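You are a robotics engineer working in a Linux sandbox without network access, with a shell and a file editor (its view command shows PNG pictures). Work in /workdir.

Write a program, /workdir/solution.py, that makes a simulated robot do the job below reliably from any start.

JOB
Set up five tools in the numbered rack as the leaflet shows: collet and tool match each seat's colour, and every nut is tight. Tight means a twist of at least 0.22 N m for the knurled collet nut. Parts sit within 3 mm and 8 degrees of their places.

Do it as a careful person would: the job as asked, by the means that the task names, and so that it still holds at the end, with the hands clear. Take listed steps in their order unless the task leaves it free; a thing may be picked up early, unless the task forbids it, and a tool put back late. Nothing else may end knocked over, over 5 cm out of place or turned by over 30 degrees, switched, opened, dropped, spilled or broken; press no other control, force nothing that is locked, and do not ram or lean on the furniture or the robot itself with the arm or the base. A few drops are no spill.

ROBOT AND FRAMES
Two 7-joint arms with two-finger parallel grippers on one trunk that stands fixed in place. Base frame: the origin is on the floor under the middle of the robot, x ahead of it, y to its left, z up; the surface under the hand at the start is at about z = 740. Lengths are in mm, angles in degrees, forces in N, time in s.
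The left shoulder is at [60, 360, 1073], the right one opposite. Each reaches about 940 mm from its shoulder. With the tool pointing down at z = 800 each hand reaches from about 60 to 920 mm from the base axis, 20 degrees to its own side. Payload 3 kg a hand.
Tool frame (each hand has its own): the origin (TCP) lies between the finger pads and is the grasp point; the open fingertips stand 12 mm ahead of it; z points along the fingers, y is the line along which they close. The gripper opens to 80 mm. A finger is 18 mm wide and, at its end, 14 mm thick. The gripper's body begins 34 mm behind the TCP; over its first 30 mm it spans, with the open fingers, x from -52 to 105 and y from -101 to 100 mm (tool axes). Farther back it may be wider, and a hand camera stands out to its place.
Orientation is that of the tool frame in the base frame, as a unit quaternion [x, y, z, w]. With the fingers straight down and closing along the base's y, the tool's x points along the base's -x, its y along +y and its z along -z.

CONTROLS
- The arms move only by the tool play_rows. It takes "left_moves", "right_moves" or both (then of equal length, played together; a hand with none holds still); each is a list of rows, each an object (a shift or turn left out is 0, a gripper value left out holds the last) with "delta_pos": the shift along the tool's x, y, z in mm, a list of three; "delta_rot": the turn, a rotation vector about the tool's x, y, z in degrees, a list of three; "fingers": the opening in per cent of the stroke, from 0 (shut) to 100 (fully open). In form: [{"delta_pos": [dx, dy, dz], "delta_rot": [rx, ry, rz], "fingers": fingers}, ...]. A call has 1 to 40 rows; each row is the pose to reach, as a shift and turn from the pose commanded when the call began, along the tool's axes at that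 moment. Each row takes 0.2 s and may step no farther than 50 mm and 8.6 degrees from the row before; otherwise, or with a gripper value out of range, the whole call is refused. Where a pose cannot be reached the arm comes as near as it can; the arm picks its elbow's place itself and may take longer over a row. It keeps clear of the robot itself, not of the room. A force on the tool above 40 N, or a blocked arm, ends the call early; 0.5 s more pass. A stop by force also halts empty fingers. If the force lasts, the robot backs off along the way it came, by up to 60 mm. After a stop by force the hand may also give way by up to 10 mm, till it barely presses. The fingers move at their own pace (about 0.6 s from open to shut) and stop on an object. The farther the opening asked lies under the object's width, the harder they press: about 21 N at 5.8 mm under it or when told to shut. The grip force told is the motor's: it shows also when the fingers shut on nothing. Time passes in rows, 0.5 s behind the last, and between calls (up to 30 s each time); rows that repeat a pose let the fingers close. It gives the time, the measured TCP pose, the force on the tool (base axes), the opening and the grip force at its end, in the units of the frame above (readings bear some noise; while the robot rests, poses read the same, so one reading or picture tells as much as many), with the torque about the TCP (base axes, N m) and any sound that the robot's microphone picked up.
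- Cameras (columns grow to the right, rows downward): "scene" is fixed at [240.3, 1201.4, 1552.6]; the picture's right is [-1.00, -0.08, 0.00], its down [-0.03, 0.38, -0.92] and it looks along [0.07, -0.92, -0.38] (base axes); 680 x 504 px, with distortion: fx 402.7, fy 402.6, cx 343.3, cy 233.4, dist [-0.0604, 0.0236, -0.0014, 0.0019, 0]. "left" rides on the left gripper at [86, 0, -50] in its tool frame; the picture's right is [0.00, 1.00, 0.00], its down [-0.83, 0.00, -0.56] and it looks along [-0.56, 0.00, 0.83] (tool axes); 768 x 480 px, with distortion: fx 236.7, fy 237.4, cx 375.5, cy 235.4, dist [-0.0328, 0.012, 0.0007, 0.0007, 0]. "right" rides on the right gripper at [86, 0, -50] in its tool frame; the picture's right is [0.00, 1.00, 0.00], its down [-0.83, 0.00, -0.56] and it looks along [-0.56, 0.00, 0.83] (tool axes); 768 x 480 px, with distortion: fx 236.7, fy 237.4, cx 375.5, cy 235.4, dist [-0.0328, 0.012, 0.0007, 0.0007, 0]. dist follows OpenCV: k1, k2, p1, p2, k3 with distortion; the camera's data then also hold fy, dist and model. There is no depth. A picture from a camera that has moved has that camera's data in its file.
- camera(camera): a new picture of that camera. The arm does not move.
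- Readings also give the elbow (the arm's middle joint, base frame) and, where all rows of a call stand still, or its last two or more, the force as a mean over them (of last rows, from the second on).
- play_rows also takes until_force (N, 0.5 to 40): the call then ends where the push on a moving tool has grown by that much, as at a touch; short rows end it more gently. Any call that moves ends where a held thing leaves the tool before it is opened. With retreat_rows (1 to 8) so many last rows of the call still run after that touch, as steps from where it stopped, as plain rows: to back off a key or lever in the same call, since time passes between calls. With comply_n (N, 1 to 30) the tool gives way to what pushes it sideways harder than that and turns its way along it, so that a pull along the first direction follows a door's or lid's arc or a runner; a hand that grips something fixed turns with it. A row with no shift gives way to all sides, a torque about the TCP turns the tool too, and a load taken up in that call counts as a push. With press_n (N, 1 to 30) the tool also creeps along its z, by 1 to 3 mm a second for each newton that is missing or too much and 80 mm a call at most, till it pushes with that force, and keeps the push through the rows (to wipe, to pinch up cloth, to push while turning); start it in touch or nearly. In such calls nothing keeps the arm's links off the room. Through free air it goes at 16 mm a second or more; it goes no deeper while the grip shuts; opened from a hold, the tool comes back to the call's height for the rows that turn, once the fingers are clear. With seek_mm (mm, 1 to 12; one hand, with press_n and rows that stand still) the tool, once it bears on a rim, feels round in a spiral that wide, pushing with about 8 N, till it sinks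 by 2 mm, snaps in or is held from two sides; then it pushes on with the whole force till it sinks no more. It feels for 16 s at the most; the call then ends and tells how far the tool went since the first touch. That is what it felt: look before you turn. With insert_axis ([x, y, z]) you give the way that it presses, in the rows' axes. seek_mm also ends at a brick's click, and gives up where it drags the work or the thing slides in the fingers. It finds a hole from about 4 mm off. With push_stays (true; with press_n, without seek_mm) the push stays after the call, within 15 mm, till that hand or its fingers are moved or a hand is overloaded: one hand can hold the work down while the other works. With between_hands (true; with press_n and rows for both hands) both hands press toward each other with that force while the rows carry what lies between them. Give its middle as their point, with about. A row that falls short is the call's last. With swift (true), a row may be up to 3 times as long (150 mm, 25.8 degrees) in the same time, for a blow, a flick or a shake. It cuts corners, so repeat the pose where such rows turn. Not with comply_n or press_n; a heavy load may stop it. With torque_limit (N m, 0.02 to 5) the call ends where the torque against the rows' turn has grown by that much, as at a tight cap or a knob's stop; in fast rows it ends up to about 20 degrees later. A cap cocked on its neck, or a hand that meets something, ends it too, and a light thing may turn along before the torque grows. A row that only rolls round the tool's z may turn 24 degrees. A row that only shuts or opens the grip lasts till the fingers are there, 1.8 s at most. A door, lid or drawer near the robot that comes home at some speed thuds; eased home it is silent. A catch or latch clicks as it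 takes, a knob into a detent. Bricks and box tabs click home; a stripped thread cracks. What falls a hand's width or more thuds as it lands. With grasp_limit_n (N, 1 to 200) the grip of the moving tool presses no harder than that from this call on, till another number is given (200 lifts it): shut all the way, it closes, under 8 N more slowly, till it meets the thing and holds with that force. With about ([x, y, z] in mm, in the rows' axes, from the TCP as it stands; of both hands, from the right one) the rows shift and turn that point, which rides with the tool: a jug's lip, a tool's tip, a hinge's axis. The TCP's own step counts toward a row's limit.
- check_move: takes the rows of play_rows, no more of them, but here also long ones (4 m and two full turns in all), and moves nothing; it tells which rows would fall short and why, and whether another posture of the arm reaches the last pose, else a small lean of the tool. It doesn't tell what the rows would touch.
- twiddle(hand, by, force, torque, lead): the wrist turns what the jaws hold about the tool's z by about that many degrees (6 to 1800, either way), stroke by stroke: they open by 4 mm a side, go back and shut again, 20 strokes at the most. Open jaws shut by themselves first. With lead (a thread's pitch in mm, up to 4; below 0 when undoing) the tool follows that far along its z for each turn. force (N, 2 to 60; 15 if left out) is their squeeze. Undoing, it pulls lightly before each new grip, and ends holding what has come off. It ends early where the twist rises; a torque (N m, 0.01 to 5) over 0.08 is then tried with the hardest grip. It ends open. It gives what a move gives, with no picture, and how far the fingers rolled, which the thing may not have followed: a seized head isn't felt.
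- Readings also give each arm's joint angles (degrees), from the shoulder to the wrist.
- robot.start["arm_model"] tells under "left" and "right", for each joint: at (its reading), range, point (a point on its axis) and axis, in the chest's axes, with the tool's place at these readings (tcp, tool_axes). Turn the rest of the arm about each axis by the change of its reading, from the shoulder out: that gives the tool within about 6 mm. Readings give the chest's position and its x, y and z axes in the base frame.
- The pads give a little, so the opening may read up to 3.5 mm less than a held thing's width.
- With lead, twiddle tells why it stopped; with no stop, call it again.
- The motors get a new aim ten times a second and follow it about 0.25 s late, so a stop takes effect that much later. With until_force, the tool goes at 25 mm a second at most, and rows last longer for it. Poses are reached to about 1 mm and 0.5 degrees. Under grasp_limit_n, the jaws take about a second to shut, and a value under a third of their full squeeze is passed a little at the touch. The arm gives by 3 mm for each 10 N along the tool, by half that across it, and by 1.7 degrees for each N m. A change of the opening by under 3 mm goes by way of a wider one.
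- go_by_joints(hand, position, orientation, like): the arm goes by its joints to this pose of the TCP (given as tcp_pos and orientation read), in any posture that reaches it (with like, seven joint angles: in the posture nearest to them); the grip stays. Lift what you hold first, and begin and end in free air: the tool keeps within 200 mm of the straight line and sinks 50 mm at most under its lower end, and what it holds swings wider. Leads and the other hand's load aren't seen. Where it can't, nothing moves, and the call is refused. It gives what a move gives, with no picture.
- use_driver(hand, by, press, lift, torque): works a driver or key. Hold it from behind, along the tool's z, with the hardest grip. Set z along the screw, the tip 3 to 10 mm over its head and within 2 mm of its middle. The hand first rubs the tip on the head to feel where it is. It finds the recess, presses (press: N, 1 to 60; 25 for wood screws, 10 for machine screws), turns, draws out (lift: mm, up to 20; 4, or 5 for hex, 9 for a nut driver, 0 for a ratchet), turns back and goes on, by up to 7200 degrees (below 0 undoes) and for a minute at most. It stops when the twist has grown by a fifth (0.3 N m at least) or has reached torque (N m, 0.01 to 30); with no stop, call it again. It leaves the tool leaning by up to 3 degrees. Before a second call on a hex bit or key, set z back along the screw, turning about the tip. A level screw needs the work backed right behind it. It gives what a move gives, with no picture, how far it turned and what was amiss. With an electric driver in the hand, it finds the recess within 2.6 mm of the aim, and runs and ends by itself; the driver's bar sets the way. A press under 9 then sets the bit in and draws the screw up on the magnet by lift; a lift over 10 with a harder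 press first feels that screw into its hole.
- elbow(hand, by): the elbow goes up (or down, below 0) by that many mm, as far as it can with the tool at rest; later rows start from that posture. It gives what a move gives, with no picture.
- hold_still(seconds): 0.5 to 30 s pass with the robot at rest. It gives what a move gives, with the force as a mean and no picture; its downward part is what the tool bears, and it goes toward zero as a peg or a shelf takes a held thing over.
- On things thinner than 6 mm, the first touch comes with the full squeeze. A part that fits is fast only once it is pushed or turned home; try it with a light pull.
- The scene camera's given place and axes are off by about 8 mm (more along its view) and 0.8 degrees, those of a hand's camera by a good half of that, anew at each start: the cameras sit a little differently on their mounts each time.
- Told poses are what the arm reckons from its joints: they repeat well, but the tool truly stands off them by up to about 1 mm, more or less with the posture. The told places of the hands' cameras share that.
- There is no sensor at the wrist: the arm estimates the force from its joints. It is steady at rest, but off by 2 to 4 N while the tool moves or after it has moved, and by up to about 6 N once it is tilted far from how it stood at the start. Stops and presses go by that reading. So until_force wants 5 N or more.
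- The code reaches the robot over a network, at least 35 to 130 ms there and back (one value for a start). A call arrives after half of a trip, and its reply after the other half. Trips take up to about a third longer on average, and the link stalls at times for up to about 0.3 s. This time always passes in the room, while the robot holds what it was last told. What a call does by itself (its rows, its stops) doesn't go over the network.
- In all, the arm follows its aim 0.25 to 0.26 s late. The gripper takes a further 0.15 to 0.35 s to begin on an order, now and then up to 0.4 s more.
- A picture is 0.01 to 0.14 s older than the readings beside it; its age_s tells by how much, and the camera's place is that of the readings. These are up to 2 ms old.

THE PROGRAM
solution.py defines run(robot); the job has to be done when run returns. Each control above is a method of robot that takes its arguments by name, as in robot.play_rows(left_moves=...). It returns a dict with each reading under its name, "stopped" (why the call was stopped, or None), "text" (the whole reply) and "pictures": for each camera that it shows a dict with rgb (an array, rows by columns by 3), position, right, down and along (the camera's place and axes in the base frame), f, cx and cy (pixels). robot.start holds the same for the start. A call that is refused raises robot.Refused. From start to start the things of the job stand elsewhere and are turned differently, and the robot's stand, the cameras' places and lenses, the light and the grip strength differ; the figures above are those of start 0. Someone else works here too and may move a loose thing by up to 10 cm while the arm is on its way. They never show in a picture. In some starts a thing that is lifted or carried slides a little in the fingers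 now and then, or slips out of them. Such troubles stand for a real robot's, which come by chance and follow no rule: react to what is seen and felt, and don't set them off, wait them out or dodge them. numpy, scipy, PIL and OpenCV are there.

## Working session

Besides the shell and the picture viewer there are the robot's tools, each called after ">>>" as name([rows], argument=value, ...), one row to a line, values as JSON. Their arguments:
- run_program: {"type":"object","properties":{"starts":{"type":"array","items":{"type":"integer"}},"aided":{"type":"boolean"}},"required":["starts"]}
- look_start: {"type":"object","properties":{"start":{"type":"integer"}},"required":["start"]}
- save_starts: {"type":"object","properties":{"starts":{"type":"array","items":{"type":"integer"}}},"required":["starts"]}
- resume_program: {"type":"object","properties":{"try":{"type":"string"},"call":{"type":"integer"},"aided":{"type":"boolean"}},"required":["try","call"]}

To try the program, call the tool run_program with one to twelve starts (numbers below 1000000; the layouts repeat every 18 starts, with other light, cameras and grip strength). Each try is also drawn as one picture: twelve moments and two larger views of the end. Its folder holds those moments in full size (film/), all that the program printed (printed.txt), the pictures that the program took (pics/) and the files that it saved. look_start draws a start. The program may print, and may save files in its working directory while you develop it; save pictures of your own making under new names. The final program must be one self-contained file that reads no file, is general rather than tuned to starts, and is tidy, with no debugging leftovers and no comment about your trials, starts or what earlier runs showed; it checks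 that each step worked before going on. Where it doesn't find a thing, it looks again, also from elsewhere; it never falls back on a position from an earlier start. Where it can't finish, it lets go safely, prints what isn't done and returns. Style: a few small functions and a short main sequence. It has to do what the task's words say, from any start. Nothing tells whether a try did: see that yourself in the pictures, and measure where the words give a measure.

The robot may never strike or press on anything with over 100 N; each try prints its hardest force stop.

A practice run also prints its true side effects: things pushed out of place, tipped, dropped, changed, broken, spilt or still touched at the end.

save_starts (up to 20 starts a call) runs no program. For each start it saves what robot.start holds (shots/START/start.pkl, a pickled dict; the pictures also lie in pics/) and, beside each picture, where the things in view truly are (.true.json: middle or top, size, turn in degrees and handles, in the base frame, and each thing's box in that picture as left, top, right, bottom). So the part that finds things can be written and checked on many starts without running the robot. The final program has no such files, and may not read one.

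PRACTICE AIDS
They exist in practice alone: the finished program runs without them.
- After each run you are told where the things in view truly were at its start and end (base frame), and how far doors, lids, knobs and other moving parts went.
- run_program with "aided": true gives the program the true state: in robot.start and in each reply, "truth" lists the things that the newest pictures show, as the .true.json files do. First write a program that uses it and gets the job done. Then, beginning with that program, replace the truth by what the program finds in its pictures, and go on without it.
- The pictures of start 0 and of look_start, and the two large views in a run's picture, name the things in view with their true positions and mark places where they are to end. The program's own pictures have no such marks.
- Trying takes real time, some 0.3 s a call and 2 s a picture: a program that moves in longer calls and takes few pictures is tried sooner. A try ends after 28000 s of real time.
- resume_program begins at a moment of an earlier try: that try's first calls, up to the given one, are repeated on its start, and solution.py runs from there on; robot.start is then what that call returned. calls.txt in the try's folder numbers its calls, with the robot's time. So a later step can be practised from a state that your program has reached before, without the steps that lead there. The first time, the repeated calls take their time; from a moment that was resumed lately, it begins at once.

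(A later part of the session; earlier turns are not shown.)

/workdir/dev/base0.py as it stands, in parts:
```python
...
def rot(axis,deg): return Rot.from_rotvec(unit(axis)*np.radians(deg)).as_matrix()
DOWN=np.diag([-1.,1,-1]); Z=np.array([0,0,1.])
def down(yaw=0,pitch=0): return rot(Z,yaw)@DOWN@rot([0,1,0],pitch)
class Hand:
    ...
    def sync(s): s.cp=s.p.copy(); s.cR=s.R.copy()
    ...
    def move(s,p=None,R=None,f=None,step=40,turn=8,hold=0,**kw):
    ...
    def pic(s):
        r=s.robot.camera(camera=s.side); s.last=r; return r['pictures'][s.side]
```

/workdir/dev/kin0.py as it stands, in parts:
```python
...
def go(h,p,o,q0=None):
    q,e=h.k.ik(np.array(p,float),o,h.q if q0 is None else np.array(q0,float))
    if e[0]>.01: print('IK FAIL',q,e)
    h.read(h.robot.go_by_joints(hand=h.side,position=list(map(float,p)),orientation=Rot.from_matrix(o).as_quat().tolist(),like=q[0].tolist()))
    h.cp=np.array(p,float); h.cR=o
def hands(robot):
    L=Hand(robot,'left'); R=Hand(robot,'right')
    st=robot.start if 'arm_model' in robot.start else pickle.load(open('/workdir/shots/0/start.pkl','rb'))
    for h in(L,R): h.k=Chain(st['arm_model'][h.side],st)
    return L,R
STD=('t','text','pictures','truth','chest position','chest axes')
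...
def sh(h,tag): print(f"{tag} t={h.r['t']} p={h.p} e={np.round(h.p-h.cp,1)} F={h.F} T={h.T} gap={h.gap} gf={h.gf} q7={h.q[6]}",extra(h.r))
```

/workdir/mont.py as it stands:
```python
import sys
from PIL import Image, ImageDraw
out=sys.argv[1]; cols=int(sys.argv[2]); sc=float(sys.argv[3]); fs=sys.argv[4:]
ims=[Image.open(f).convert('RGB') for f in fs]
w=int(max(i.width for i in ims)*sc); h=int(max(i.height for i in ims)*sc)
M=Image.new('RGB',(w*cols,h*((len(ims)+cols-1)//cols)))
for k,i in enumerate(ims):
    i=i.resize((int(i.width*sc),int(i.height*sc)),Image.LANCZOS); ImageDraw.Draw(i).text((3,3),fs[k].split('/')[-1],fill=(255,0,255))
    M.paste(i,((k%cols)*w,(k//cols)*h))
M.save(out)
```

>>> run_program(starts=[0], aided=true)

```text
start 0: the program ran to its end; ended at 46 s after 34 calls; force stops 2, the hardest at 49 N; side effects: none; picture: runs/005_start0/film.png
truly, at the start (base frame, mm): tool holder middle [452.0, 386.0, 760.0], turned 91.0 degrees; red collet middle [886.0, -175.0, 756.0], turned -80.0 degrees; red banded ball mill middle [705.0, -151.0, 781.0], turned -90.0 degrees; tool holder middle [474.0, 225.0, 762.0], turned 168.0 degrees; yellow collet middle [833.0, 123.0, 756.0], turned 91.0 degrees; yellow banded spot drill middle [657.0, -151.0, 781.0], turned -90.0 degrees; tool holder middle [773.0, 361.0, 761.0], turned 79.0 degrees; green collet middle [709.0, 10.0, 756.0], turned -137.0 degrees; green banded chamfer mill middle [753.0, -151.0, 781.0], turned -90.0 degrees; tool holder middle [817.0, 317.0, 760.0], turned 13.0 degrees; blue collet middle [533.0, 77.0, 756.0], turned -172.0 degrees; blue banded twist drill middle [801.0, -151.0, 781.0], turned -90.0 degrees; tool holder middle [809.0, 250.0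, 762.0], turned -53.0 degrees; white collet middle [714.0, 202.0, 756.0], turned -123.0 degrees; white banded end mill middle [609.0, -151.0, 781.0], turned -90.0 degrees; knurled collet nut middle [622.0, -337.0, 752.0], turned 80.0 degrees
truly, at the end (base frame, mm): tool holder middle [785.0, 3.0, 761.0], turned -89.0 degrees; red collet middle [886.0, -175.0, 756.0], turned -80.0 degrees; red banded ball mill middle [705.0, -151.0, 781.0], turned -90.0 degrees; tool holder middle [474.0, 225.0, 762.0], turned 168.0 degrees; yellow collet middle [833.0, 123.0, 756.0], turned 91.0 degrees; yellow banded spot drill middle [657.0, -151.0, 781.0], turned -90.0 degrees; tool holder middle [773.0, 361.0, 761.0], turned 79.0 degrees; green collet middle [794.0, 113.0, 749.0], turned 3.0 degrees; green banded chamfer mill middle [753.0, -151.0, 781.0], turned -90.0 degrees; tool holder middle [817.0, 317.0, 760.0], turned 13.0 degrees; blue collet middle [533.0, 77.0, 756.0], turned -172.0 degrees; blue banded twist drill middle [801.0, -151.0, 781.0], turned -90.0 degrees; tool holder middle [809.0, 250.0, 762.0], turned -53.0 degrees; white collet middle [714.0, 202.0, 756.0], turned -123.0 degrees; white banded end mill middle [609.0, -151.0, 781.0], turned -90.0 degrees; knurled collet nut middle [622.0, -337.0, 752.0], turned 80.0 degrees
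r=[-0.42  0.19  0.32] rerr=[-0.08 -0.02  0.44] F=[ 0.2  1.  -1.3] T=[-0.25  0.15 -0.03] gap=79.9 gf=0.0 q=[-16.    0.2  -2.8 149.   40.8  49.   40.5]
down t=7.0 p=[451.3 424.6 769.7] e=[-0.  -0.2  0.4] F=[ 0.3 -0.3  0.2] T=[0.02 0.07 0.04] gap=50.0 gf=0.0 q7=24.7 {}
shut t=8.3 p=[451.  424.9 769.6] e=[-0.3  0.1  0.3] F=[-1.4  0.9  0.3] T=[-0.04  0.01  0.03] gap=25.2 gf=20.8 q7=24.7 {}
lift t=10.1 p=[451.3 425.  799.4] e=[-0.   0.2  0.1] F=[ 1.4 -0.1 -4.5] T=[ 0.17  0.18 -0.07] gap=24.8 gf=21.5 q7=28.8 {}
lift t=11.7 p=[450.7 424.9 998.6] e=[-0.6  0.1 -0.7] F=[-2.1  2.6 -6.1] T=[-0.11 -0.08  0.16] gap=24.8 gf=21.3 q7=51.6 {}
 t=15.1 p=[630.    2.6 982. ] err=[ 0.  -0.4  0. ] rerr=[-0.45  0.23  0.19] F=[ 1.3  0.2 -3.7] T=[0.04 0.55 0.02] gap=24.8 gf=21.7 q=[ 30.5  18.4   1.6 115.8 -76.7  22.7  99.5]
above t=16.7 p=[629.8   3.3 926.6] e=[-0.2  0.3 -0.4] F=[ 1.8 -2.  -4.3] T=[0.02 0.44 0.1 ] gap=24.8 gf=20.9 q7=110.2 {}
in t=18.3 p=[630.7   3.  868.4] e=[0.7 0.  1.4] F=[1.3 1.5 0. ] T=[-0.04 -0.02 -0.09] gap=24.8 gf=21.0 q7=119.3 {}
STOPPED left stopped in row 5 (left hand): the force on the tool changed by as much as was asked; the commanded pose now lies on the row's line, as far along as the tool got
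touch t=19.9 p=[630.2   3.5 861. ] e=[0. 0. 0.] F=[ 0.5 -2.  -2.1] T=[0.05 0.39 0.08] gap=24.8 gf=20.8 q7=118.7 {'stopped': "stopped in row 5 (left hand): the force on the tool changed by as much as was asked; the commanded pose now lies on the row's line, as far along as the tool got", 'stopped in row 5 (left hand)': "the force on the tool changed by as much as was asked; the commanded pose now lies on the row's line, as far along as the tool got"}
open t=21.0 p=[630.2   3.2 863. ] e=[ 0.  -0.3  2. ] F=[-0.3 -2.4  2.4] T=[-0.05  0.43  0.19] gap=59.8 gf=0.0 q7=118.3 {}
regrip t=26.5 p=[629.6   2.4 865.7] e=[-0.4 -0.6  1.7] F=[-0.8 -1.7  2. ] T=[0.14 0.01 0.04] gap=0.0 gf=16.3 q7=53.9 {}
twist t=34.3 p=[629.7   2.9 809.9] e=[0. 0. 0.] F=[ 0.5 -1.   2.7] T=[ 0.1   0.15 -0.11] gap=0.0 gf=17.0 q7=-107.2 {}
press t=36.3 p=[629.7   2.9 809.9] e=[0. 0. 0.] F=[-1.6  1.2  9.6] T=[ 0.09  0.18 -0.11] gap=0.0 gf=16.4 q7=-107.1 {}
STOPPED left stopped in row 3 (left hand): the force on the tool passed its limit at 46 N (the readings are from after the stop); the commanded pose is now the measured one
STOPPED left stopped in row 8 (left hand): the force on the tool passed its limit at 49 N (the readings are from after the stop); the commanded pose is now the measured one
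[]
```

```bash
cd /workdir/runs/005_start0/pics; ls *.png; python3 /workdir/mont.py /workdir/v/a.png 2 0.9 $(ls *.png | sed -n 4,11p)
```

```text
000_left.png
000_right.png
000_scene.png
007_left.png
009_left.png
013_left.png
014_right.png
016_left.png
018_right.png
021_right.png
025_right.png
027_left.png
032_right.png
034_right.png
038_left.png
040_left.png
```

View /workdir/v/a.png

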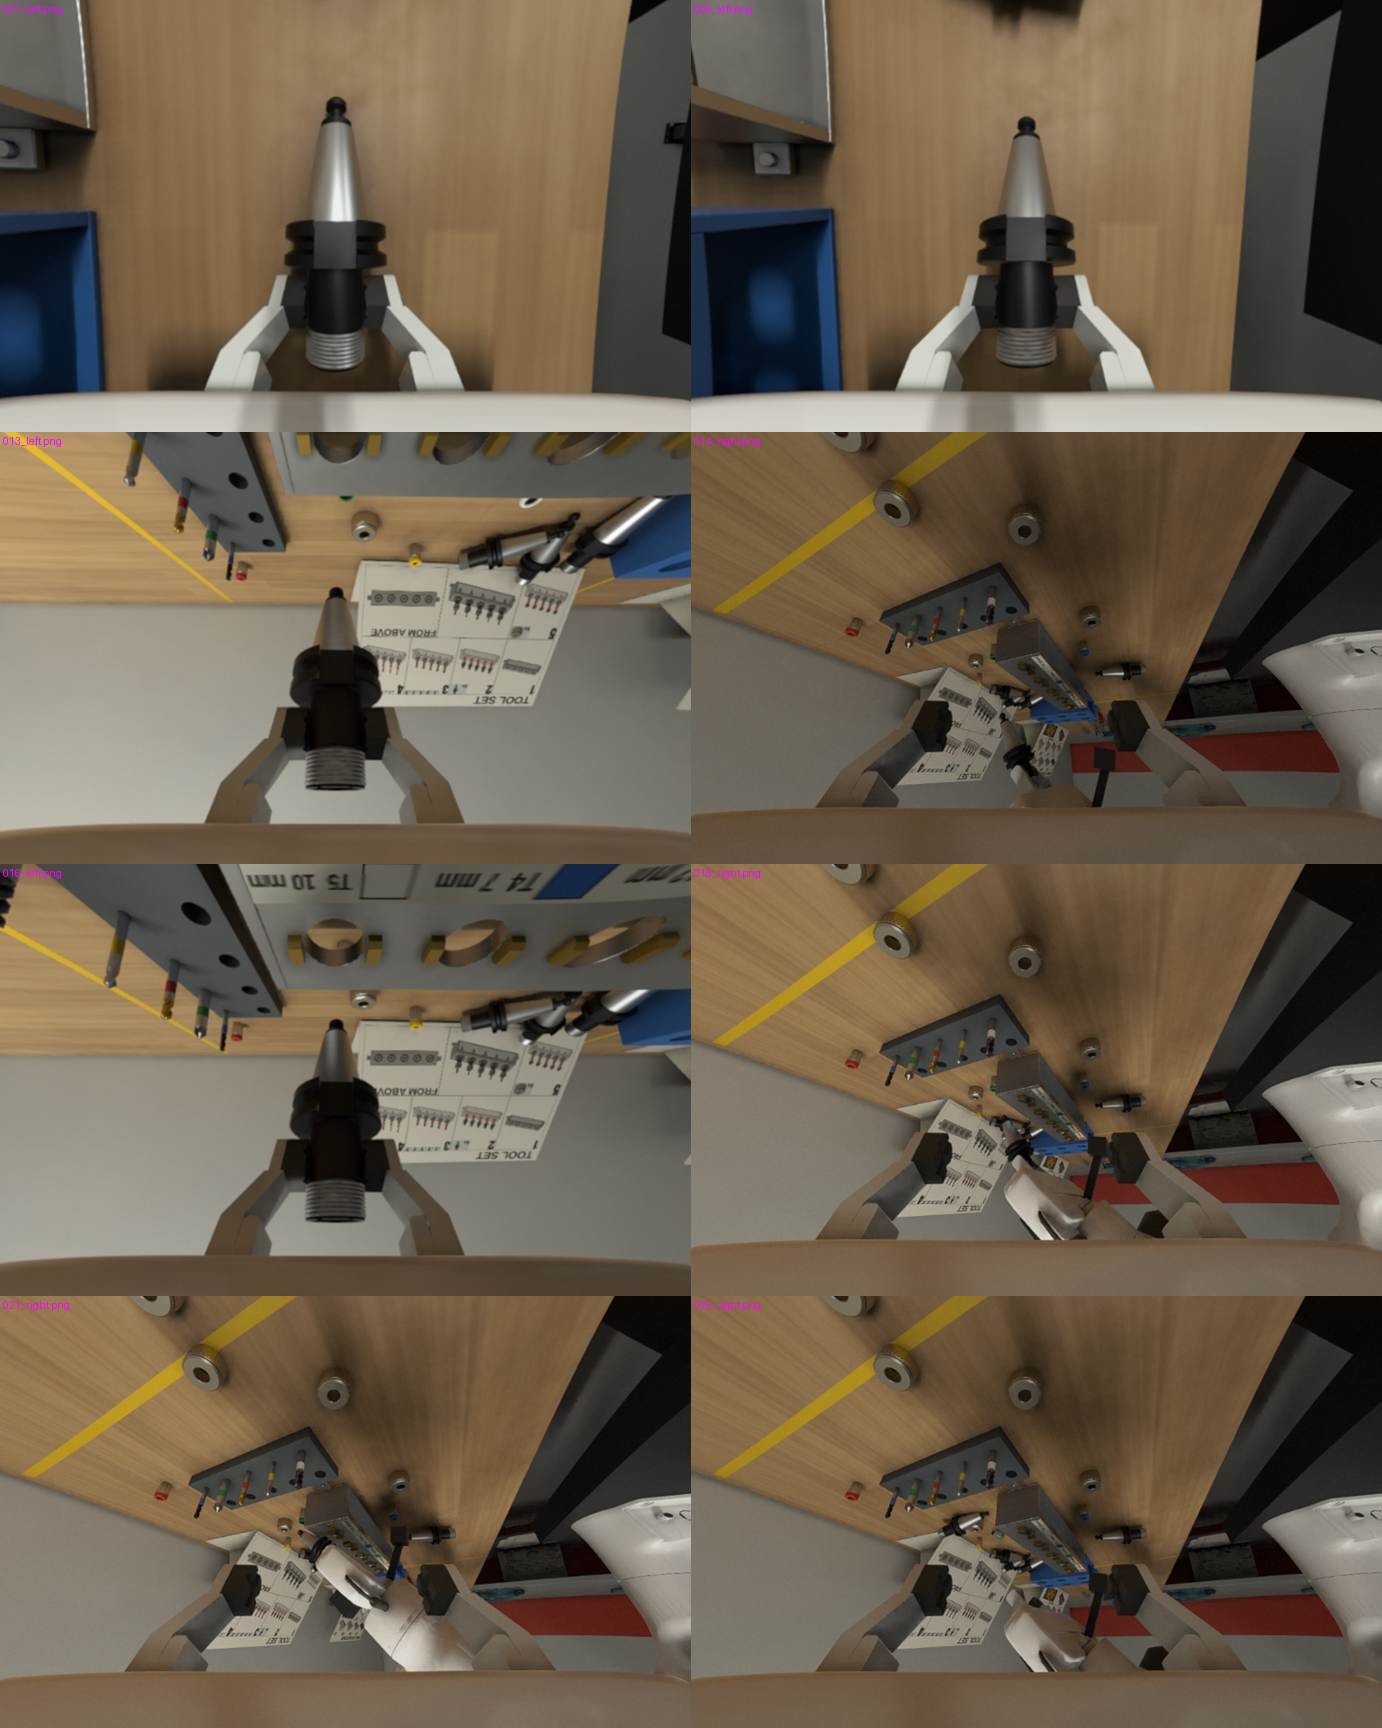

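```bash
cd /workdir; cat >> dev/kin0.py <<'E'
def tr(h,name,near=None,tag=''):
    h.pic(); near=h.p if near is None else near
    c=[t for t in h.last['truth'] if name in t['name']]
    if not c: print('   no truth',name); return None
    t=min(c,key=lambda t:np.linalg.norm(np.array(t['centre'])-near)); print('   TRUE',tag,t['name'],t['centre'],'yaw',t['yaw'],'tilt',t['tilt'],t['foot_top_z']); return t
def extra(r): return {k:v for k,v in r.items() if k not in STD and not k.startswith(('left_','right_','stopped')) and 'joints allow' not in k and v is not None}
E
cat > dev/e4.py <<'E'
def run(robot):
    L,R=hands(robot)
    go(R,[450,-400,1050],down())
    a=np.array([np.cos(np.radians(168)),np.sin(np.radians(168)),0]);o=np.array([474,225,761.6])
    G=down(-12); p=o+a*48
    go(L,p+Z*120,G)
    L.move(p+Z*30,f=50); L.move(p,step=15); sh(L,'down')
    L.move(f=0); sh(L,'shut'); tr(L,'holder')
    L.move(p+Z*130-a*30,step=10); sh(L,'lift'); tr(L,'holder')
    L.move(p+Z*230,hold=10); sh(L,'lift'); tr(L,'holder')
    L.move(hold=8,f=0,grasp_limit_n=10); sh(L,'soft'); tr(L,'holder')
    L.move(hold=4,f=0,grasp_limit_n=200); sh(L,'hard'); t=tr(L,'holder')
    S=np.array([630,3,812.]); P=down(-80)
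    go(L,S+Z*170,P); t=tr(L,'holder')
    d=(np.array(t['centre'])-L.p)*105/48; d[2]=0; print(d)
    L.move(S+Z*120-d,hold=3); sh(L,'above'); tr(L,'holder')
    L.move(S+Z*85-d*.8,step=15); sh(L,'in')
    L.move(S+Z*60,step=5,hold=2); sh(L,'in'); tr(L,'holder')
    L.move(S+Z*35,step=2,until_force=8); sh(L,'touch'); tr(L,'holder')
    L.move(R=down(-120),turn=2,press_n=5,torque_limit=0.25); sh(L,'twist'); tr(L,'holder')
    L.move(hold=6,press_n=10); sh(L,'press'); tr(L,'holder')
    L.move(f=60); sh(L,'open'); L.move(S+Z*90); tr(L,'holder'); L.move(S+Z*85+[80,0,0],down(0,10)); L.pic()
    L.move(S+Z*120,down(0))
    c=np.array([714,202,772.]); L.move(c+Z*160,down(0),f=40); L.move(c+Z*60); L.pic()
    L.move(c+Z*1,step=15); L.move(f=0); sh(L,'collet'); tr(L,'white collet')
    L.move(c+Z*160); L.move(S+Z*120); L.move(S+Z*95,hold=3); sh(L,'above'); tr(L,'white collet')
    L.move(S+Z*50,step=3,until_force=6); sh(L,'touch'); tr(L,'white collet')
    L.move(f=40); L.move(S+Z*90); tr(L,'white collet'); L.move(S+Z*90+[80,0,0],down(0,10)); L.pic()
    L.move(S+Z*120,down(0))
    c=np.array([609,-151,819.]); L.move(c+Z*110,f=30); L.move(c+Z*20); L.move(c-Z*8,step=15); L.move(f=0); sh(L,'tool'); tr(L,'white band')
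    L.move(c+Z*20,step=8); L.move(c+Z*160); L.move(S+Z*165); L.move(S+Z*138,hold=3); sh(L,'above'); tr(L,'white band')
    L.move(S+Z*85,step=3,until_force=6); sh(L,'touch'); tr(L,'white band')
E
cat dev/base0.py dev/kin0.py dev/e4.py > solution.py
```

```text
(no output)
```

>>> run_program(starts=[0], aided=true)

```text
start 0: the program ran to its end; ended at 78 s after 63 calls; force stops 0; side effects: tl tool4 is still touched; picture: runs/006_start0/film.png
truly, at the start (base frame, mm): tool holder middle [452.0, 386.0, 760.0], turned 91.0 degrees; red collet middle [886.0, -175.0, 756.0], turned -80.0 degrees; red banded ball mill middle [705.0, -151.0, 781.0], turned -90.0 degrees; tool holder middle [474.0, 225.0, 762.0], turned 168.0 degrees; yellow collet middle [833.0, 123.0, 756.0], turned 91.0 degrees; yellow banded spot drill middle [657.0, -151.0, 781.0], turned -90.0 degrees; tool holder middle [773.0, 361.0, 761.0], turned 79.0 degrees; green collet middle [709.0, 10.0, 756.0], turned -137.0 degrees; green banded chamfer mill middle [753.0, -151.0, 781.0], turned -90.0 degrees; tool holder middle [817.0, 317.0, 760.0], turned 13.0 degrees; blue collet middle [533.0, 77.0, 756.0], turned -172.0 degrees; blue banded twist drill middle [801.0, -151.0, 781.0], turned -90.0 degrees; tool holder middle [809.0, 250.0, 762.0], turned -53.0 degrees; white collet middle [714.0, 202.0, 756.0], turned -123.0 degrees; white banded end mill middle [609.0, -151.0, 781.0], turned -90.0 degrees; knurled collet nut middle [622.0, -337.0, 752.0], turned 80.0 degrees
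truly, at the end (base frame, mm): tool holder middle [452.0, 386.0, 760.0], turned 91.0 degrees; red collet middle [886.0, -175.0, 756.0], turned -80.0 degrees; red banded ball mill middle [705.0, -151.0, 781.0], turned -90.0 degrees; tool holder middle [606.0, -39.0, 834.0], turned -30.0 degrees; yellow collet middle [833.0, 123.0, 756.0], turned 91.0 degrees; yellow banded spot drill middle [657.0, -151.0, 781.0], turned -90.0 degrees; tool holder middle [773.0, 361.0, 761.0], turned 79.0 degrees; green collet middle [709.0, 10.0, 756.0], turned -137.0 degrees; green banded chamfer mill middle [753.0, -151.0, 781.0], turned -90.0 degrees; tool holder middle [817.0, 317.0, 760.0], turned 13.0 degrees; blue collet middle [533.0, 77.0, 756.0], turned -172.0 degrees; blue banded twist drill middle [801.0, -151.0, 781.0], turned -90.0 degrees; tool holder middle [809.0, 250.0, 762.0], turned -53.0 degrees; white collet middle [612.0, 13.0, 829.0], turned -122.0 degrees; white banded end mill middle [631.0, 3.0, 884.0], turned -90.0 degrees; knurled collet nut middle [622.0, -337.0, 752.0], turned 80.0 degrees
8 gf=20.6 q7=-47.5 {}
   TRUE  tool holder [638.0, -45.0, 871.0] yaw 46.0 tilt 90 [850.0, 893.0]
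touch t=31.8 p=[629.6   2.9 846.6] e=[-0.4 -0.1 -0.4] F=[-1.6 -0.6 -4.9] T=[ 0.21  0.02 -0.03] gap=24.8 gf=21.2 q7=-48.3 {}
   TRUE  tool holder [638.0, -45.0, 846.0] yaw 52.0 tilt 90 [824.0, 868.0]
twist t=36.4 p=[630.2   2.6 834. ] e=[0. 0. 0.] F=[ 1.9 -0.2  1.4] T=[ 0.19  0.18 -0.07] gap=24.8 gf=20.7 q7=-84.2 {}
   TRUE  tool holder [606.0, -40.0, 834.0] yaw -49.0 tilt 90 [812.0, 855.0]
press t=38.4 p=[630.3   2.6 833.9] e=[0. 0. 0.] F=[0.6 1.1 4.5] T=[ 0.08  0.29 -0.13] gap=24.8 gf=21.0 q7=-84.4 {}
   TRUE  tool holder [606.0, -40.0, 834.0] yaw -95.0 tilt 90 [812.0, 855.0]
open t=41.1 p=[629.7   2.9 834.1] e=[-0.6  0.3  0.2] F=[ 0.3 -0.1 -1. ] T=[-0.03  0.1  -0.08] gap=59.8 gf=0.0 q7=-84.5 {}
   TRUE  tool holder [606.0, -39.0, 834.0] yaw 35.0 tilt 90 [812.0, 855.0]
collet t=52.6 p=[713.4 202.7 769.5] e=[-0.6  0.7 -3.5] F=[0.3 0.3 1.2] T=[-0.13  0.09  0.05] gap=18.4 gf=21.4 q7=4.2 {}
   TRUE  white collet [714.0, 202.0, 756.0] yaw -123.0 tilt 0 [740.0, 772.0]
above t=57.1 p=[629.1   2.9 902.6] e=[-0.9 -0.1 -4.4] F=[-1.7  0.7 -0.1] T=[-0.08  0.01 -0.02] gap=18.4 gf=20.9 q7=26.7 {}
   TRUE  white collet [629.0, 2.0, 889.0] yaw -123.0 tilt 0 [873.0, 905.0]
STOPPED left stopped in row 12 (left hand): the force on the tool changed by as much as was asked; the commanded pose now lies on the row's line, as far along as the tool got
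touch t=60.1 p=[629.3   3.  875.6] e=[0. 0. 0.] F=[ 0.2 -0.4  1.4] T=[-0.04  0.1   0.02] gap=18.4 gf=21.5 q7=26.4 {}
   TRUE  white collet [629.0, 2.0, 862.0] yaw -124.0 tilt 2 [846.0, 879.0]
   TRUE  white collet [612.0, 13.0, 829.0] yaw -122.0 tilt 13 [812.0, 847.0]
tool t=69.4 p=[ 608.8 -150.9  810.7] e=[-0.2  0.1 -0.3] F=[1.1 0.2 0.9] T=[ 0.08  0.12 -0.06] gap=9.5 gf=20.8 q7=38.2 {}
   TRUE  white banded end mill [609.0, -151.0, 782.0] yaw -90.0 tilt 0 [744.0, 819.0]
above t=74.8 p=[630.7   3.  949.5] e=[ 0.7  0.  -0.5] F=[1.6 0.8 0.6] T=[-0.14  0.31 -0.05] gap=9.5 gf=21.0 q7=26.9 {}
   TRUE  white banded end mill [631.0, 2.0, 920.0] yaw -90.0 tilt 0 [883.0, 958.0]
STOPPED left stopped in row 14 (left hand): the force on the tool changed by as much as was asked; the commanded pose now lies on the row's line, as far along as the tool got
touch t=78.2 p=[630.2   3.4 912.7] e=[0. 0. 0.] F=[-0.4  0.4 -0.7] T=[-0.05  0.03  0.11] gap=9.5 gf=20.7 q7=26.4 {}
   TRUE  white banded end mill [631.0, 3.0, 884.0] yaw -90.0 tilt 0 [846.0, 921.0]
```

```bash
cd /workdir/runs/006_start0/; head -16 printed.txt | cut -c1-220; cd pics;  python3 /workdir/mont.py /workdir/v/a.png 3 0.6 $(ls *.png | sed -n 4,9p)
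```

```text
down t=6.2 p=[427.1 235.  762. ] e=[0.1 0.  0.4] F=[ 1.2 -1.5  0.4] T=[0.14 0.25 0.01] gap=50.0 gf=0.1 q7=7.9 {}
shut t=8.0 p=[427.1 235.2 762. ] e=[0.1 0.2 0.4] F=[ 0.  -0.1  2.2] T=[0.11 0.2  0.06] gap=24.8 gf=21.1 q7=7.9 {}
   TRUE  tool holder [475.0, 225.0, 762.0] yaw 38.0 tilt 90 [740.0, 783.0]
lift t=11.4 p=[456.2 229.  891.2] e=[-0.2  0.3 -0.4] F=[-0.1 -0.1 -5.9] T=[-0.1   0.4   0.05] gap=24.8 gf=21.2 q7=6.1 {}
   TRUE  tool holder [504.0, 219.0, 891.0] yaw -155.0 tilt 90 [869.0, 913.0]
lift t=14.6 p=[426.6 234.8 991.6] e=[-0.4 -0.2  0. ] F=[-1.4 -0.7 -5.1] T=[ 0.07  0.12 -0.07] gap=24.8 gf=21.6 q7=6.3 {}
   TRUE  tool holder [474.0, 225.0, 991.0] yaw -153.0 tilt 90 [969.0, 1013.0]
soft t=17.0 p=[426.5 234.9 992. ] e=[-0.5 -0.1  0.4] F=[ 0.3 -0.7 -5.3] T=[ 0.1   0.34 -0.05] gap=24.8 gf=10.5 q7=6.5 {}
   TRUE  tool holder [474.0, 225.0, 991.0] yaw -174.0 tilt 90 [970.0, 1013.0]
hard t=18.6 p=[426.4 235.  991.3] e=[-0.6  0.  -0.3] F=[-0.2  0.5 -5.3] T=[-0.01  0.32  0.01] gap=24.8 gf=21.1 q7=6.6 {}
   TRUE  tool holder [474.0, 225.0, 991.0] yaw 109.0 tilt 90 [969.0, 1013.0]
   TRUE  tool holder [639.0, -46.0, 981.0] yaw 49.0 tilt 90 [959.0, 1003.0]
[  19.6875  -106.09375    0.     ]
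above t=22.9 p=[610.1 109.4 931.9] e=[-0.2  0.3 -0.1] F=[-0.1 -2.3 -4.6] T=[ 0.41  0.04 -0.1 ] gap=24.8 gf=21.2 q7=-55.9 {}
   TRUE  tool holder [619.0, 61.0, 931.0] yaw 50.0 tilt 90 [909.0, 953.0]
in t=24.1 p=[614.8  87.4 897.1] e=[ 0.5 -0.5  0.1] F=[-0.8 -0.8 -4.3] T=[ 0.29  0.1  -0.02] gap=24.8 gf=20.7 q7=-54.1 {}
```

View /workdir/v/a.png

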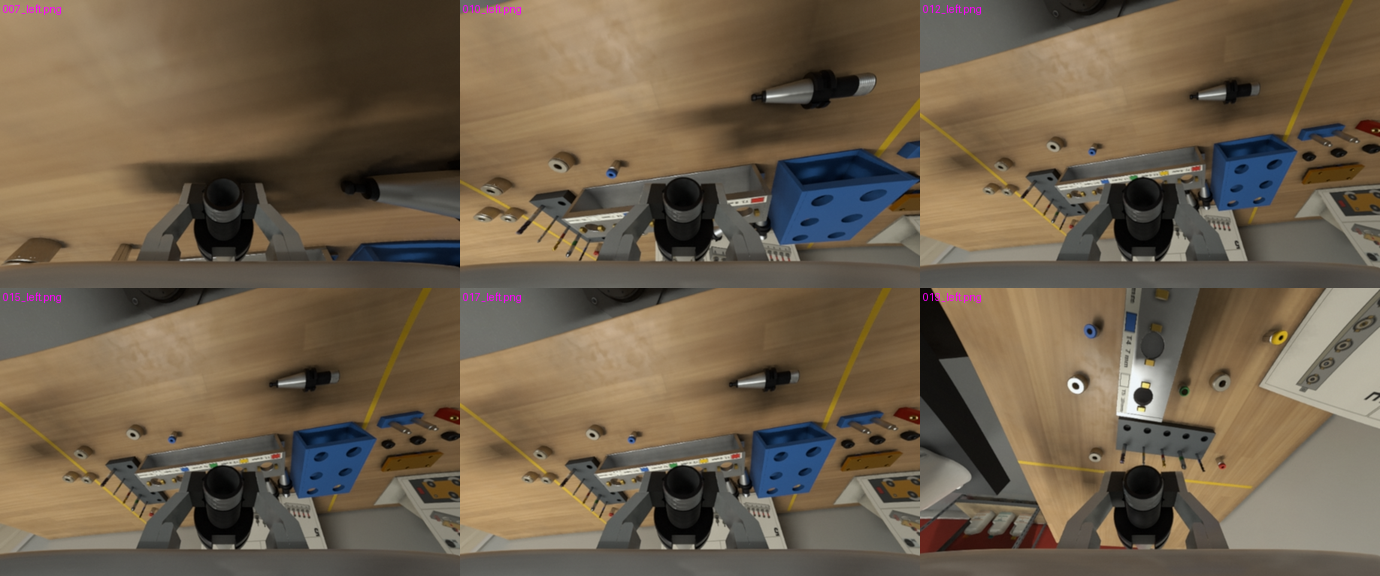

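```bash
cd /workdir; cat > dev/e5.py <<'E'
def run(robot):
    L,R=hands(robot)
    go(R,[450,-400,1050],down())
    o=np.array([452,386,759.6]); tilt=76
    go(L,o+Z*120,down(91),[10,10,0,130,0,30,90])
    for s,al,gl in [(12,45,200),(15,60,200),(15,90,200),(36,90,200),(38,45,200),(48,90,200),(55,90,200),(55,90,8),(60,90,200),(48,70,200),(48,45,200)]:
        a=rot(Z,91)@rot([0,1,0],tilt)@Z
        G=down(91,tilt-al); p=o+a*s
        L.move(p+Z*40,G,f=70); L.move(p,step=15)
        L.move(f=0,grasp_limit_n=gl); g0=L.gap
        L.move(p+Z*25,step=10,hold=8); print('s',s,'alpha',al,'gap',g0,L.gap,L.gf,'was',tilt,'e',(L.p-L.cp).round(1)); tr(L,'holder')
        L.move(p,step=5); L.move(f=70,grasp_limit_n=200); L.move(p+Z*40,hold=3); t=tr(L,'holder',tag='after'); o=np.array(t['centre']); tilt=t['tilt']
    go(L,[630,100,950],down(0),[10,10,0,130,0,30,0])
    for k in range(3):
        tgt=L.cp+[20,-15,-10]; L.move(tgt)
        for i in range(4):
            print(k,i,(L.p-tgt).round(1),np.degrees(Rot.from_matrix(L.R@DOWN.T).as_rotvec()).round(2),L.F); L.move(L.cp+tgt-L.p)
        L.move(hold=5); print('hold',(L.p-tgt).round(1))
E
cat dev/base0.py dev/kin0.py dev/e5.py > solution.py
```

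```text
(no output)
```

>>> run_program(starts=[0], aided=true)

```text
start 0: the program ran to its end; ended at 148 s after 120 calls; force stops 0; side effects: none; picture: runs/007_start0/film.png
truly, at the start (base frame, mm): tool holder middle [452.0, 386.0, 760.0], turned 91.0 degrees; red collet middle [886.0, -175.0, 756.0], turned -80.0 degrees; red banded ball mill middle [705.0, -151.0, 781.0], turned -90.0 degrees; tool holder middle [474.0, 225.0, 762.0], turned 168.0 degrees; yellow collet middle [833.0, 123.0, 756.0], turned 91.0 degrees; yellow banded spot drill middle [657.0, -151.0, 781.0], turned -90.0 degrees; tool holder middle [773.0, 361.0, 761.0], turned 79.0 degrees; green collet middle [709.0, 10.0, 756.0], turned -137.0 degrees; green banded chamfer mill middle [753.0, -151.0, 781.0], turned -90.0 degrees; tool holder middle [817.0, 317.0, 760.0], turned 13.0 degrees; blue collet middle [533.0, 77.0, 756.0], turned -172.0 degrees; blue banded twist drill middle [801.0, -151.0, 781.0], turned -90.0 degrees; tool holder middle [809.0, 250.0, 762.0], turned -53.0 degrees; white collet middle [714.0, 202.0, 756.0], turned -123.0 degrees; white banded end mill middle [609.0, -151.0, 781.0], turned -90.0 degrees; knurled collet nut middle [622.0, -337.0, 752.0], turned 80.0 degrees
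truly, at the end (base frame, mm): tool holder middle [458.0, 382.0, 760.0], turned 90.0 degrees; red collet middle [886.0, -175.0, 756.0], turned -80.0 degrees; red banded ball mill middle [705.0, -151.0, 781.0], turned -90.0 degrees; tool holder middle [474.0, 225.0, 762.0], turned 168.0 degrees; yellow collet middle [833.0, 123.0, 756.0], turned 91.0 degrees; yellow banded spot drill middle [657.0, -151.0, 781.0], turned -90.0 degrees; tool holder middle [773.0, 361.0, 761.0], turned 79.0 degrees; green collet middle [709.0, 10.0, 756.0], turned -137.0 degrees; green banded chamfer mill middle [753.0, -151.0, 781.0], turned -90.0 degrees; tool holder middle [817.0, 317.0, 760.0], turned 13.0 degrees; blue collet middle [533.0, 77.0, 756.0], turned -172.0 degrees; tool holder middle [809.0, 250.0, 762.0], turned -53.0 degrees; white collet middle [714.0, 202.0, 756.0], turned -123.0 degrees; white banded end mill middle [609.0, -151.0, 781.0], turned -90.0 degrees; knurled collet nut middle [622.0, -337.0, 752.0], turned 80.0 degrees; knurled collet nut middle [534.0, -207.0, 752.0], turned -43.0 degrees
UE after tool holder [452.0, 386.0, 760.0] yaw 91.0 tilt 76 [724.0, 795.0]
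s 36 alpha 90 gap 24.8 24.8 20.7 was 76 e [-0.1 -0.1  0.1]
   TRUE  tool holder [452.0, 390.0, 774.0] yaw 91.0 tilt 60 [725.0, 824.0]
   TRUE after tool holder [452.0, 386.0, 760.0] yaw 91.0 tilt 76 [724.0, 795.0]
s 38 alpha 45 gap 25.2 24.8 20.9 was 76 e [ 0.   0.3 -0.2]
   TRUE  tool holder [452.0, 386.0, 776.0] yaw 88.0 tilt 64 [729.0, 823.0]
   TRUE after tool holder [453.0, 382.0, 760.0] yaw 90.0 tilt 76 [724.0, 795.0]
s 48 alpha 90 gap 24.8 24.8 20.6 was 76 e [-0.3 -0.1  0.1]
   TRUE  tool holder [453.0, 383.0, 784.0] yaw 91.0 tilt 76 [748.0, 821.0]
   TRUE after tool holder [454.0, 383.0, 760.0] yaw 91.0 tilt 76 [724.0, 795.0]
s 55 alpha 90 gap 24.8 24.8 21.1 was 76 e [-0.2  0.1 -0.3]
   TRUE  tool holder [454.0, 384.0, 784.0] yaw 91.0 tilt 76 [748.0, 820.0]
   TRUE after tool holder [455.0, 383.0, 760.0] yaw 91.0 tilt 76 [724.0, 795.0]
s 55 alpha 90 gap 25.2 24.8 8.6 was 76 e [-0.5 -0.1 -1. ]
   TRUE  tool holder [455.0, 386.0, 771.0] yaw 87.0 tilt 64 [724.0, 818.0]
   TRUE after tool holder [456.0, 382.0, 760.0] yaw 91.0 tilt 76 [724.0, 795.0]
s 60 alpha 90 gap 24.8 24.8 20.9 was 76 e [-0.6 -0.1  0.1]
   TRUE  tool holder [456.0, 387.0, 773.0] yaw 91.0 tilt 62 [725.0, 821.0]
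   TRUE after tool holder [456.0, 382.0, 760.0] yaw 91.0 tilt 76 [724.0, 795.0]
s 48 alpha 70 gap 24.8 24.8 21.2 was 76 e [-0.2  0.   0.1]
   TRUE  tool holder [456.0, 386.0, 773.0] yaw 91.0 tilt 61 [725.0, 821.0]
   TRUE after tool holder [456.0, 382.0, 760.0] yaw 91.0 tilt 76 [724.0, 795.0]
s 48 alpha 45 gap 24.8 24.8 20.9 was 76 e [-0.1  0.4 -0. ]
   TRUE  tool holder [456.0, 387.0, 773.0] yaw 87.0 tilt 62 [724.0, 822.0]
   TRUE after tool holder [458.0, 382.0, 760.0] yaw 90.0 tilt 76 [724.0, 795.0]
0 0 [-0.2 -0.2 -0.2] [0.23 0.34 0.23] [-1.7  0.   0.1]
0 1 [-0.3  0.  -0.2] [0.11 0.23 0.23] [-1.2  0.3  0.1]
0 2 [-0.3  0.  -0.2] [0.11 0.23 0.23] [-0.8  0.1  0.3]
0 3 [1.1 0.1 0.4] [0.11 0.23 0.23] [-1.2 -0.5 -1.1]
hold [0.1 0.2 0.1]
1 0 [ 0.2 -0.3  0.3] [0.23 0.34 0.34] [-0.2 -1.7  1. ]
1 1 [ 0.2 -0.3  0.1] [0.11 0.23 0.23] [-0.1 -0.6  1.4]
1 2 [-0.8  0.5  0.2] [0.11 0.23 0.23] [ 0.  -0.4  0.8]
1 3 [ 0.3  0.7 -1. ] [0.11 0.23 0.23] [-1.4 -2.   1.6]
hold [ 0.7 -0.2  0.3]
2 0 [-0.2 -0.2 -1. ] [0.23 0.34 0.23] [-0.9 -0.4 -1.2]
2 1 [0.6 0.4 1.2] [0.11 0.23 0.23] [-0.5  0.2  0.8]
2 2 [-0.3  0.1 -0.3] [0.11 0.23 0.23] [0.  0.4 0.2]
2 3 [-0.2  0.1 -0.2] [0.11 0.23 0.23] [ 0.1  0.4 -0.4]
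hold [-0.2 -0.7 -0. ]
```

```bash
cd /workdir/runs/007_start0/; head -33 printed.txt | cut -c1-220
```

```text
s 12 alpha 45 gap 45.9 45.9 21.2 was 76 e [-0.4  0.2 -0.1]
   TRUE  tool holder [452.0, 386.0, 784.0] yaw 91.0 tilt 76 [749.0, 820.0]
   TRUE after tool holder [452.0, 386.0, 760.0] yaw 91.0 tilt 76 [724.0, 795.0]
s 15 alpha 60 gap 45.9 45.9 20.4 was 76 e [-0.3 -0.3  0.1]
   TRUE  tool holder [452.0, 386.0, 784.0] yaw 92.0 tilt 73 [745.0, 822.0]
   TRUE after tool holder [452.0, 386.0, 760.0] yaw 91.0 tilt 76 [724.0, 795.0]
s 15 alpha 90 gap 45.9 45.9 21.4 was 76 e [-0.3 -0.1 -0.2]
   TRUE  tool holder [452.0, 386.0, 785.0] yaw 91.0 tilt 76 [749.0, 821.0]
   TRUE after tool holder [452.0, 386.0, 760.0] yaw 91.0 tilt 76 [724.0, 795.0]
s 36 alpha 90 gap 24.8 24.8 20.7 was 76 e [-0.1 -0.1  0.1]
   TRUE  tool holder [452.0, 390.0, 774.0] yaw 91.0 tilt 60 [725.0, 824.0]
   TRUE after tool holder [452.0, 386.0, 760.0] yaw 91.0 tilt 76 [724.0, 795.0]
s 38 alpha 45 gap 25.2 24.8 20.9 was 76 e [ 0.   0.3 -0.2]
   TRUE  tool holder [452.0, 386.0, 776.0] yaw 88.0 tilt 64 [729.0, 823.0]
   TRUE after tool holder [453.0, 382.0, 760.0] yaw 90.0 tilt 76 [724.0, 795.0]
s 48 alpha 90 gap 24.8 24.8 20.6 was 76 e [-0.3 -0.1  0.1]
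   TRUE  tool holder [453.0, 383.0, 784.0] yaw 91.0 tilt 76 [748.0, 821.0]
   TRUE after tool holder [454.0, 383.0, 760.0] yaw 91.0 tilt 76 [724.0, 795.0]
s 55 alpha 90 gap 24.8 24.8 21.1 was 76 e [-0.2  0.1 -0.3]
   TRUE  tool holder [454.0, 384.0, 784.0] yaw 91.0 tilt 76 [748.0, 820.0]
   TRUE after tool holder [455.0, 383.0, 760.0] yaw 91.0 tilt 76 [724.0, 795.0]
s 55 alpha 90 gap 25.2 24.8 8.6 was 76 e [-0.5 -0.1 -1. ]
   TRUE  tool holder [455.0, 386.0, 771.0] yaw 87.0 tilt 64 [724.0, 818.0]
   TRUE after tool holder [456.0, 382.0, 760.0] yaw 91.0 tilt 76 [724.0, 795.0]
s 60 alpha 90 gap 24.8 24.8 20.9 was 76 e [-0.6 -0.1  0.1]
   TRUE  tool holder [456.0, 387.0, 773.0] yaw 91.0 tilt 62 [725.0, 821.0]
   TRUE after tool holder [456.0, 382.0, 760.0] yaw 91.0 tilt 76 [724.0, 795.0]
s 48 alpha 70 gap 24.8 24.8 21.2 was 76 e [-0.2  0.   0.1]
   TRUE  tool holder [456.0, 386.0, 773.0] yaw 91.0 tilt 61 [725.0, 821.0]
   TRUE after tool holder [456.0, 382.0, 760.0] yaw 91.0 tilt 76 [724.0, 795.0]
s 48 alpha 45 gap 24.8 24.8 20.9 was 76 e [-0.1  0.4 -0. ]
   TRUE  tool holder [456.0, 387.0, 773.0] yaw 87.0 tilt 62 [724.0, 822.0]
   TRUE after tool holder [458.0, 382.0, 760.0] yaw 90.0 tilt 76 [724.0, 795.0]
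```

```bash
cd /workdir
cat > dev/e6.py <<'E'
def run(robot):
    L,R=hands(robot)
    go(R,[450,-400,1050],down())
    a=rot(Z,91)@rot([0,1,0],76)@Z;o=np.array([452,386,759.6])
    G=down(91,20); p=o+a*48
    go(L,p+Z*120,G,[10,10,0,130,0,30,90])
    L.move(p+Z*30,f=50); L.move(p,step=15)
    L.move(f=0)
    L.move(p+Z*130-a*30,step=15); sh(L,'lift'); tr(L,'holder')
    L.move(p+Z*230,down(91,0),hold=5); t=tr(L,'holder')
    S=np.array([630,3,812.]); P=down(0,-t['tilt'])
    go(L,S+Z*170,P); t=tr(L,'holder')
    L.move(S+Z*120,hold=3); sh(L,'above'); tr(L,'holder')
    L.move(S+Z*70,step=15); sh(L,'in')
    L.move(S+Z*35,step=3,until_force=8); sh(L,'touch'); tr(L,'holder')
    L.move(f=50); L.move(L.cp+Z*40); tr(L,'holder'); L.move(S+Z*90,down(40)); L.pic(); L.move(S+Z*53,step=10); L.move(f=0); sh(L,'regrip')
    L.move(hold=4,press_n=6); sh(L,'press')
    for k in range(5):
        r=L.move(R=L.cR@rot(Z,40),turn=3,press_n=6,torque_limit=0.3); sh(L,'twist'); tr(L,'holder')
        if r['stopped']: break
    L.move(hold=6,press_n=10); sh(L,'press'); tr(L,'holder')
    L.move(f=60); sh(L,'open'); L.move(S+Z*90); sh(L,'up'); L.sync(); tr(L,'holder'); L.move(S+Z*85+[80,0,0],down(0,10)); L.pic()
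    go(L,S+Z*120,down(0))
    c=np.array([714,202,772.]); L.move(c+Z*160,down(0),f=40); L.move(c+Z*60); L.pic()
    L.move(c+Z*1,step=15); L.move(f=0); sh(L,'collet'); tr(L,'white collet')
    L.move(c+Z*160); L.move(S+Z*120); L.move(S+Z*95,hold=3); sh(L,'above'); tr(L,'white collet')
    L.move(S+Z*50,step=3,until_force=6); sh(L,'touch'); tr(L,'white collet')
    L.move(f=40); L.move(S+Z*90); tr(L,'white collet'); L.move(S+Z*90+[80,0,0],down(0,10)); L.pic()
    go(L,S+Z*120,down(0))
    c=np.array([609,-151,819.]); L.move(c+Z*110,f=30); L.move(c+Z*20); L.move(c-Z*8,step=15); L.move(f=0); sh(L,'tool'); tr(L,'white band')
    L.move(c+Z*20,step=8); L.move(c+Z*160); L.move(S+Z*165); L.move(S+Z*138,hold=3); sh(L,'above'); tr(L,'white band')
    L.move(S+Z*85,step=3,until_force=6); sh(L,'touch'); tr(L,'white band')
E
cat dev/base0.py dev/kin0.py dev/e6.py > solution.py
```

```text
(no output)
```

>>> run_program(starts=[0], aided=true)

```text
start 0: the program ran to its end; ended at 88 s after 72 calls; force stops 0; side effects: tl tool4 is still touched; picture: runs/008_start0/film.png
truly, at the start (base frame, mm): tool holder middle [452.0, 386.0, 760.0], turned 91.0 degrees; red collet middle [886.0, -175.0, 756.0], turned -80.0 degrees; red banded ball mill middle [705.0, -151.0, 781.0], turned -90.0 degrees; tool holder middle [474.0, 225.0, 762.0], turned 168.0 degrees; yellow collet middle [833.0, 123.0, 756.0], turned 91.0 degrees; yellow banded spot drill middle [657.0, -151.0, 781.0], turned -90.0 degrees; tool holder middle [773.0, 361.0, 761.0], turned 79.0 degrees; green collet middle [709.0, 10.0, 756.0], turned -137.0 degrees; green banded chamfer mill middle [753.0, -151.0, 781.0], turned -90.0 degrees; tool holder middle [817.0, 317.0,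 760.0], turned 13.0 degrees; blue collet middle [533.0, 77.0, 756.0], turned -172.0 degrees; blue banded twist drill middle [801.0, -151.0, 781.0], turned -90.0 degrees; tool holder middle [809.0, 250.0, 762.0], turned -53.0 degrees; white collet middle [714.0, 202.0, 756.0], turned -123.0 degrees; white banded end mill middle [609.0, -151.0, 781.0], turned -90.0 degrees; knurled collet nut middle [622.0, -337.0, 752.0], turned 80.0 degrees
truly, at the end (base frame, mm): tool holder middle [629.0, 1.0, 814.0], turned 163.0 degrees; red collet middle [886.0, -175.0, 756.0], turned -80.0 degrees; red banded ball mill middle [705.0, -151.0, 781.0], turned -90.0 degrees; tool holder middle [474.0, 225.0, 762.0], turned 168.0 degrees; yellow collet middle [833.0, 123.0, 756.0], turned 91.0 degrees; yellow banded spot drill middle [657.0, -151.0, 781.0], turned -90.0 degrees; tool holder middle [773.0, 361.0, 761.0], turned 79.0 degrees; green collet middle [709.0, 10.0, 756.0], turned -137.0 degrees; green banded chamfer mill middle [753.0, -151.0, 781.0], turned -90.0 degrees; tool holder middle [817.0, 317.0, 760.0], turned 13.0 degrees; blue collet middle [533.0, 77.0, 756.0], turned -172.0 degrees; blue banded twist drill middle [801.0, -151.0, 781.0], turned -90.0 degrees; tool holder middle [809.0, 250.0, 762.0], turned -53.0 degrees; white collet middle [629.0, 2.0, 869.0], turned -131.0 degrees; white banded end mill middle [630.0, 2.0, 891.0], turned -90.0 degrees; knurled collet nut middle [622.0, -337.0, 752.0], turned 80.0 degrees
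.0 p=[629.6   2.5 863.7] e=[0. 0. 0.] F=[-0.7  0.4  7.9] T=[ 0.06 -0.02  0.07] gap=24.8 gf=20.9 q7=-73.5 {}
   TRUE  tool holder [629.0, 1.0, 814.0] yaw -157.0 tilt 0 [753.0, 875.0]
twist t=46.4 p=[629.7   2.4 863.5] e=[0. 0. 0.] F=[ 1.1 -2.9  4.6] T=[0.05 0.2  0.1 ] gap=24.8 gf=20.8 q7=-109.9 {}
   TRUE  tool holder [629.0, 1.0, 814.0] yaw 163.0 tilt 0 [753.0, 875.0]
press t=48.4 p=[629.7   2.4 863.5] e=[0. 0. 0.] F=[-0.1 -2.4  9. ] T=[0.07 0.21 0.09] gap=24.8 gf=21.1 q7=-109.9 {}
   TRUE  tool holder [629.0, 1.0, 814.0] yaw 163.0 tilt 0 [753.0, 875.0]
open t=50.5 p=[629.6   2.4 863.4] e=[-0.1  0.  -0.1] F=[ 0.5 -2.2 -0.7] T=[0.13 0.14 0.05] gap=59.8 gf=0.1 q7=-109.9 {}
up t=51.3 p=[630.5   3.7 897.3] e=[ 0.5  0.7 -4.7] F=[-0.7 -0.6  0.8] T=[-0.05 -0.03  0.04] gap=59.8 gf=0.1 q7=-111.0 {}
   TRUE  tool holder [629.0, 1.0, 814.0] yaw 163.0 tilt 0 [753.0, 875.0]
collet t=63.2 p=[713.9 201.7 773.5] e=[-0.1 -0.3  0.5] F=[-0.3 -0.7  0. ] T=[-0.1   0.05  0.12] gap=18.4 gf=21.1 q7=11.8 {}
   TRUE  white collet [714.0, 201.0, 756.0] yaw -123.0 tilt 0 [740.0, 772.0]
above t=67.7 p=[629.9   3.  907. ] e=[-0.1  0.   0. ] F=[ 0.3  0.2 -0.1] T=[-0.03  0.18  0.02] gap=18.4 gf=21.4 q7=32.6 {}
   TRUE  white collet [629.0, 2.0, 890.0] yaw -123.0 tilt 0 [874.0, 906.0]
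STOPPED left stopped in row 9 (left hand): the force on the tool changed by as much as was asked; the commanded pose now lies on the row's line, as far along as the tool got
touch t=70.0 p=[629.6   2.5 887.6] e=[0. 0. 0.] F=[-1.9 -1.1  2.1] T=[ 0.11 -0.12 -0.03] gap=18.4 gf=20.9 q7=32.7 {}
   TRUE  white collet [629.0, 2.0, 870.0] yaw -123.0 tilt 0 [854.0, 886.0]
   TRUE  white collet [629.0, 2.0, 869.0] yaw -123.0 tilt 0 [853.0, 885.0]
tool t=79.5 p=[ 608.9 -151.1  811.2] e=[-0.1 -0.1  0.2] F=[-0.6  0.9  1. ] T=[-0.01  0.03  0.09] gap=9.5 gf=21.1 q7=44.8 {}
   TRUE  white banded end mill [609.0, -151.0, 782.0] yaw -90.0 tilt 0 [744.0, 819.0]
above t=85.0 p=[629.6   2.8 950.3] e=[-0.4 -0.2  0.3] F=[-0.7 -1.1 -0.2] T=[-0.03  0.21 -0.09] gap=9.5 gf=20.9 q7=32.9 {}
   TRUE  white banded end mill [630.0, 2.0, 921.0] yaw -90.0 tilt 0 [883.0, 958.0]
STOPPED left stopped in row 13 (left hand): the force on the tool changed by as much as was asked; the commanded pose now lies on the row's line, as far along as the tool got
touch t=88.2 p=[629.7   2.5 920.2] e=[0. 0. 0.] F=[-1.5 -1.3  0.3] T=[0.04 0.03 0.03] gap=9.5 gf=20.8 q7=32.4 {}
   TRUE  white banded end mill [630.0, 2.0, 891.0] yaw -90.0 tilt 0 [853.0, 928.0]
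```

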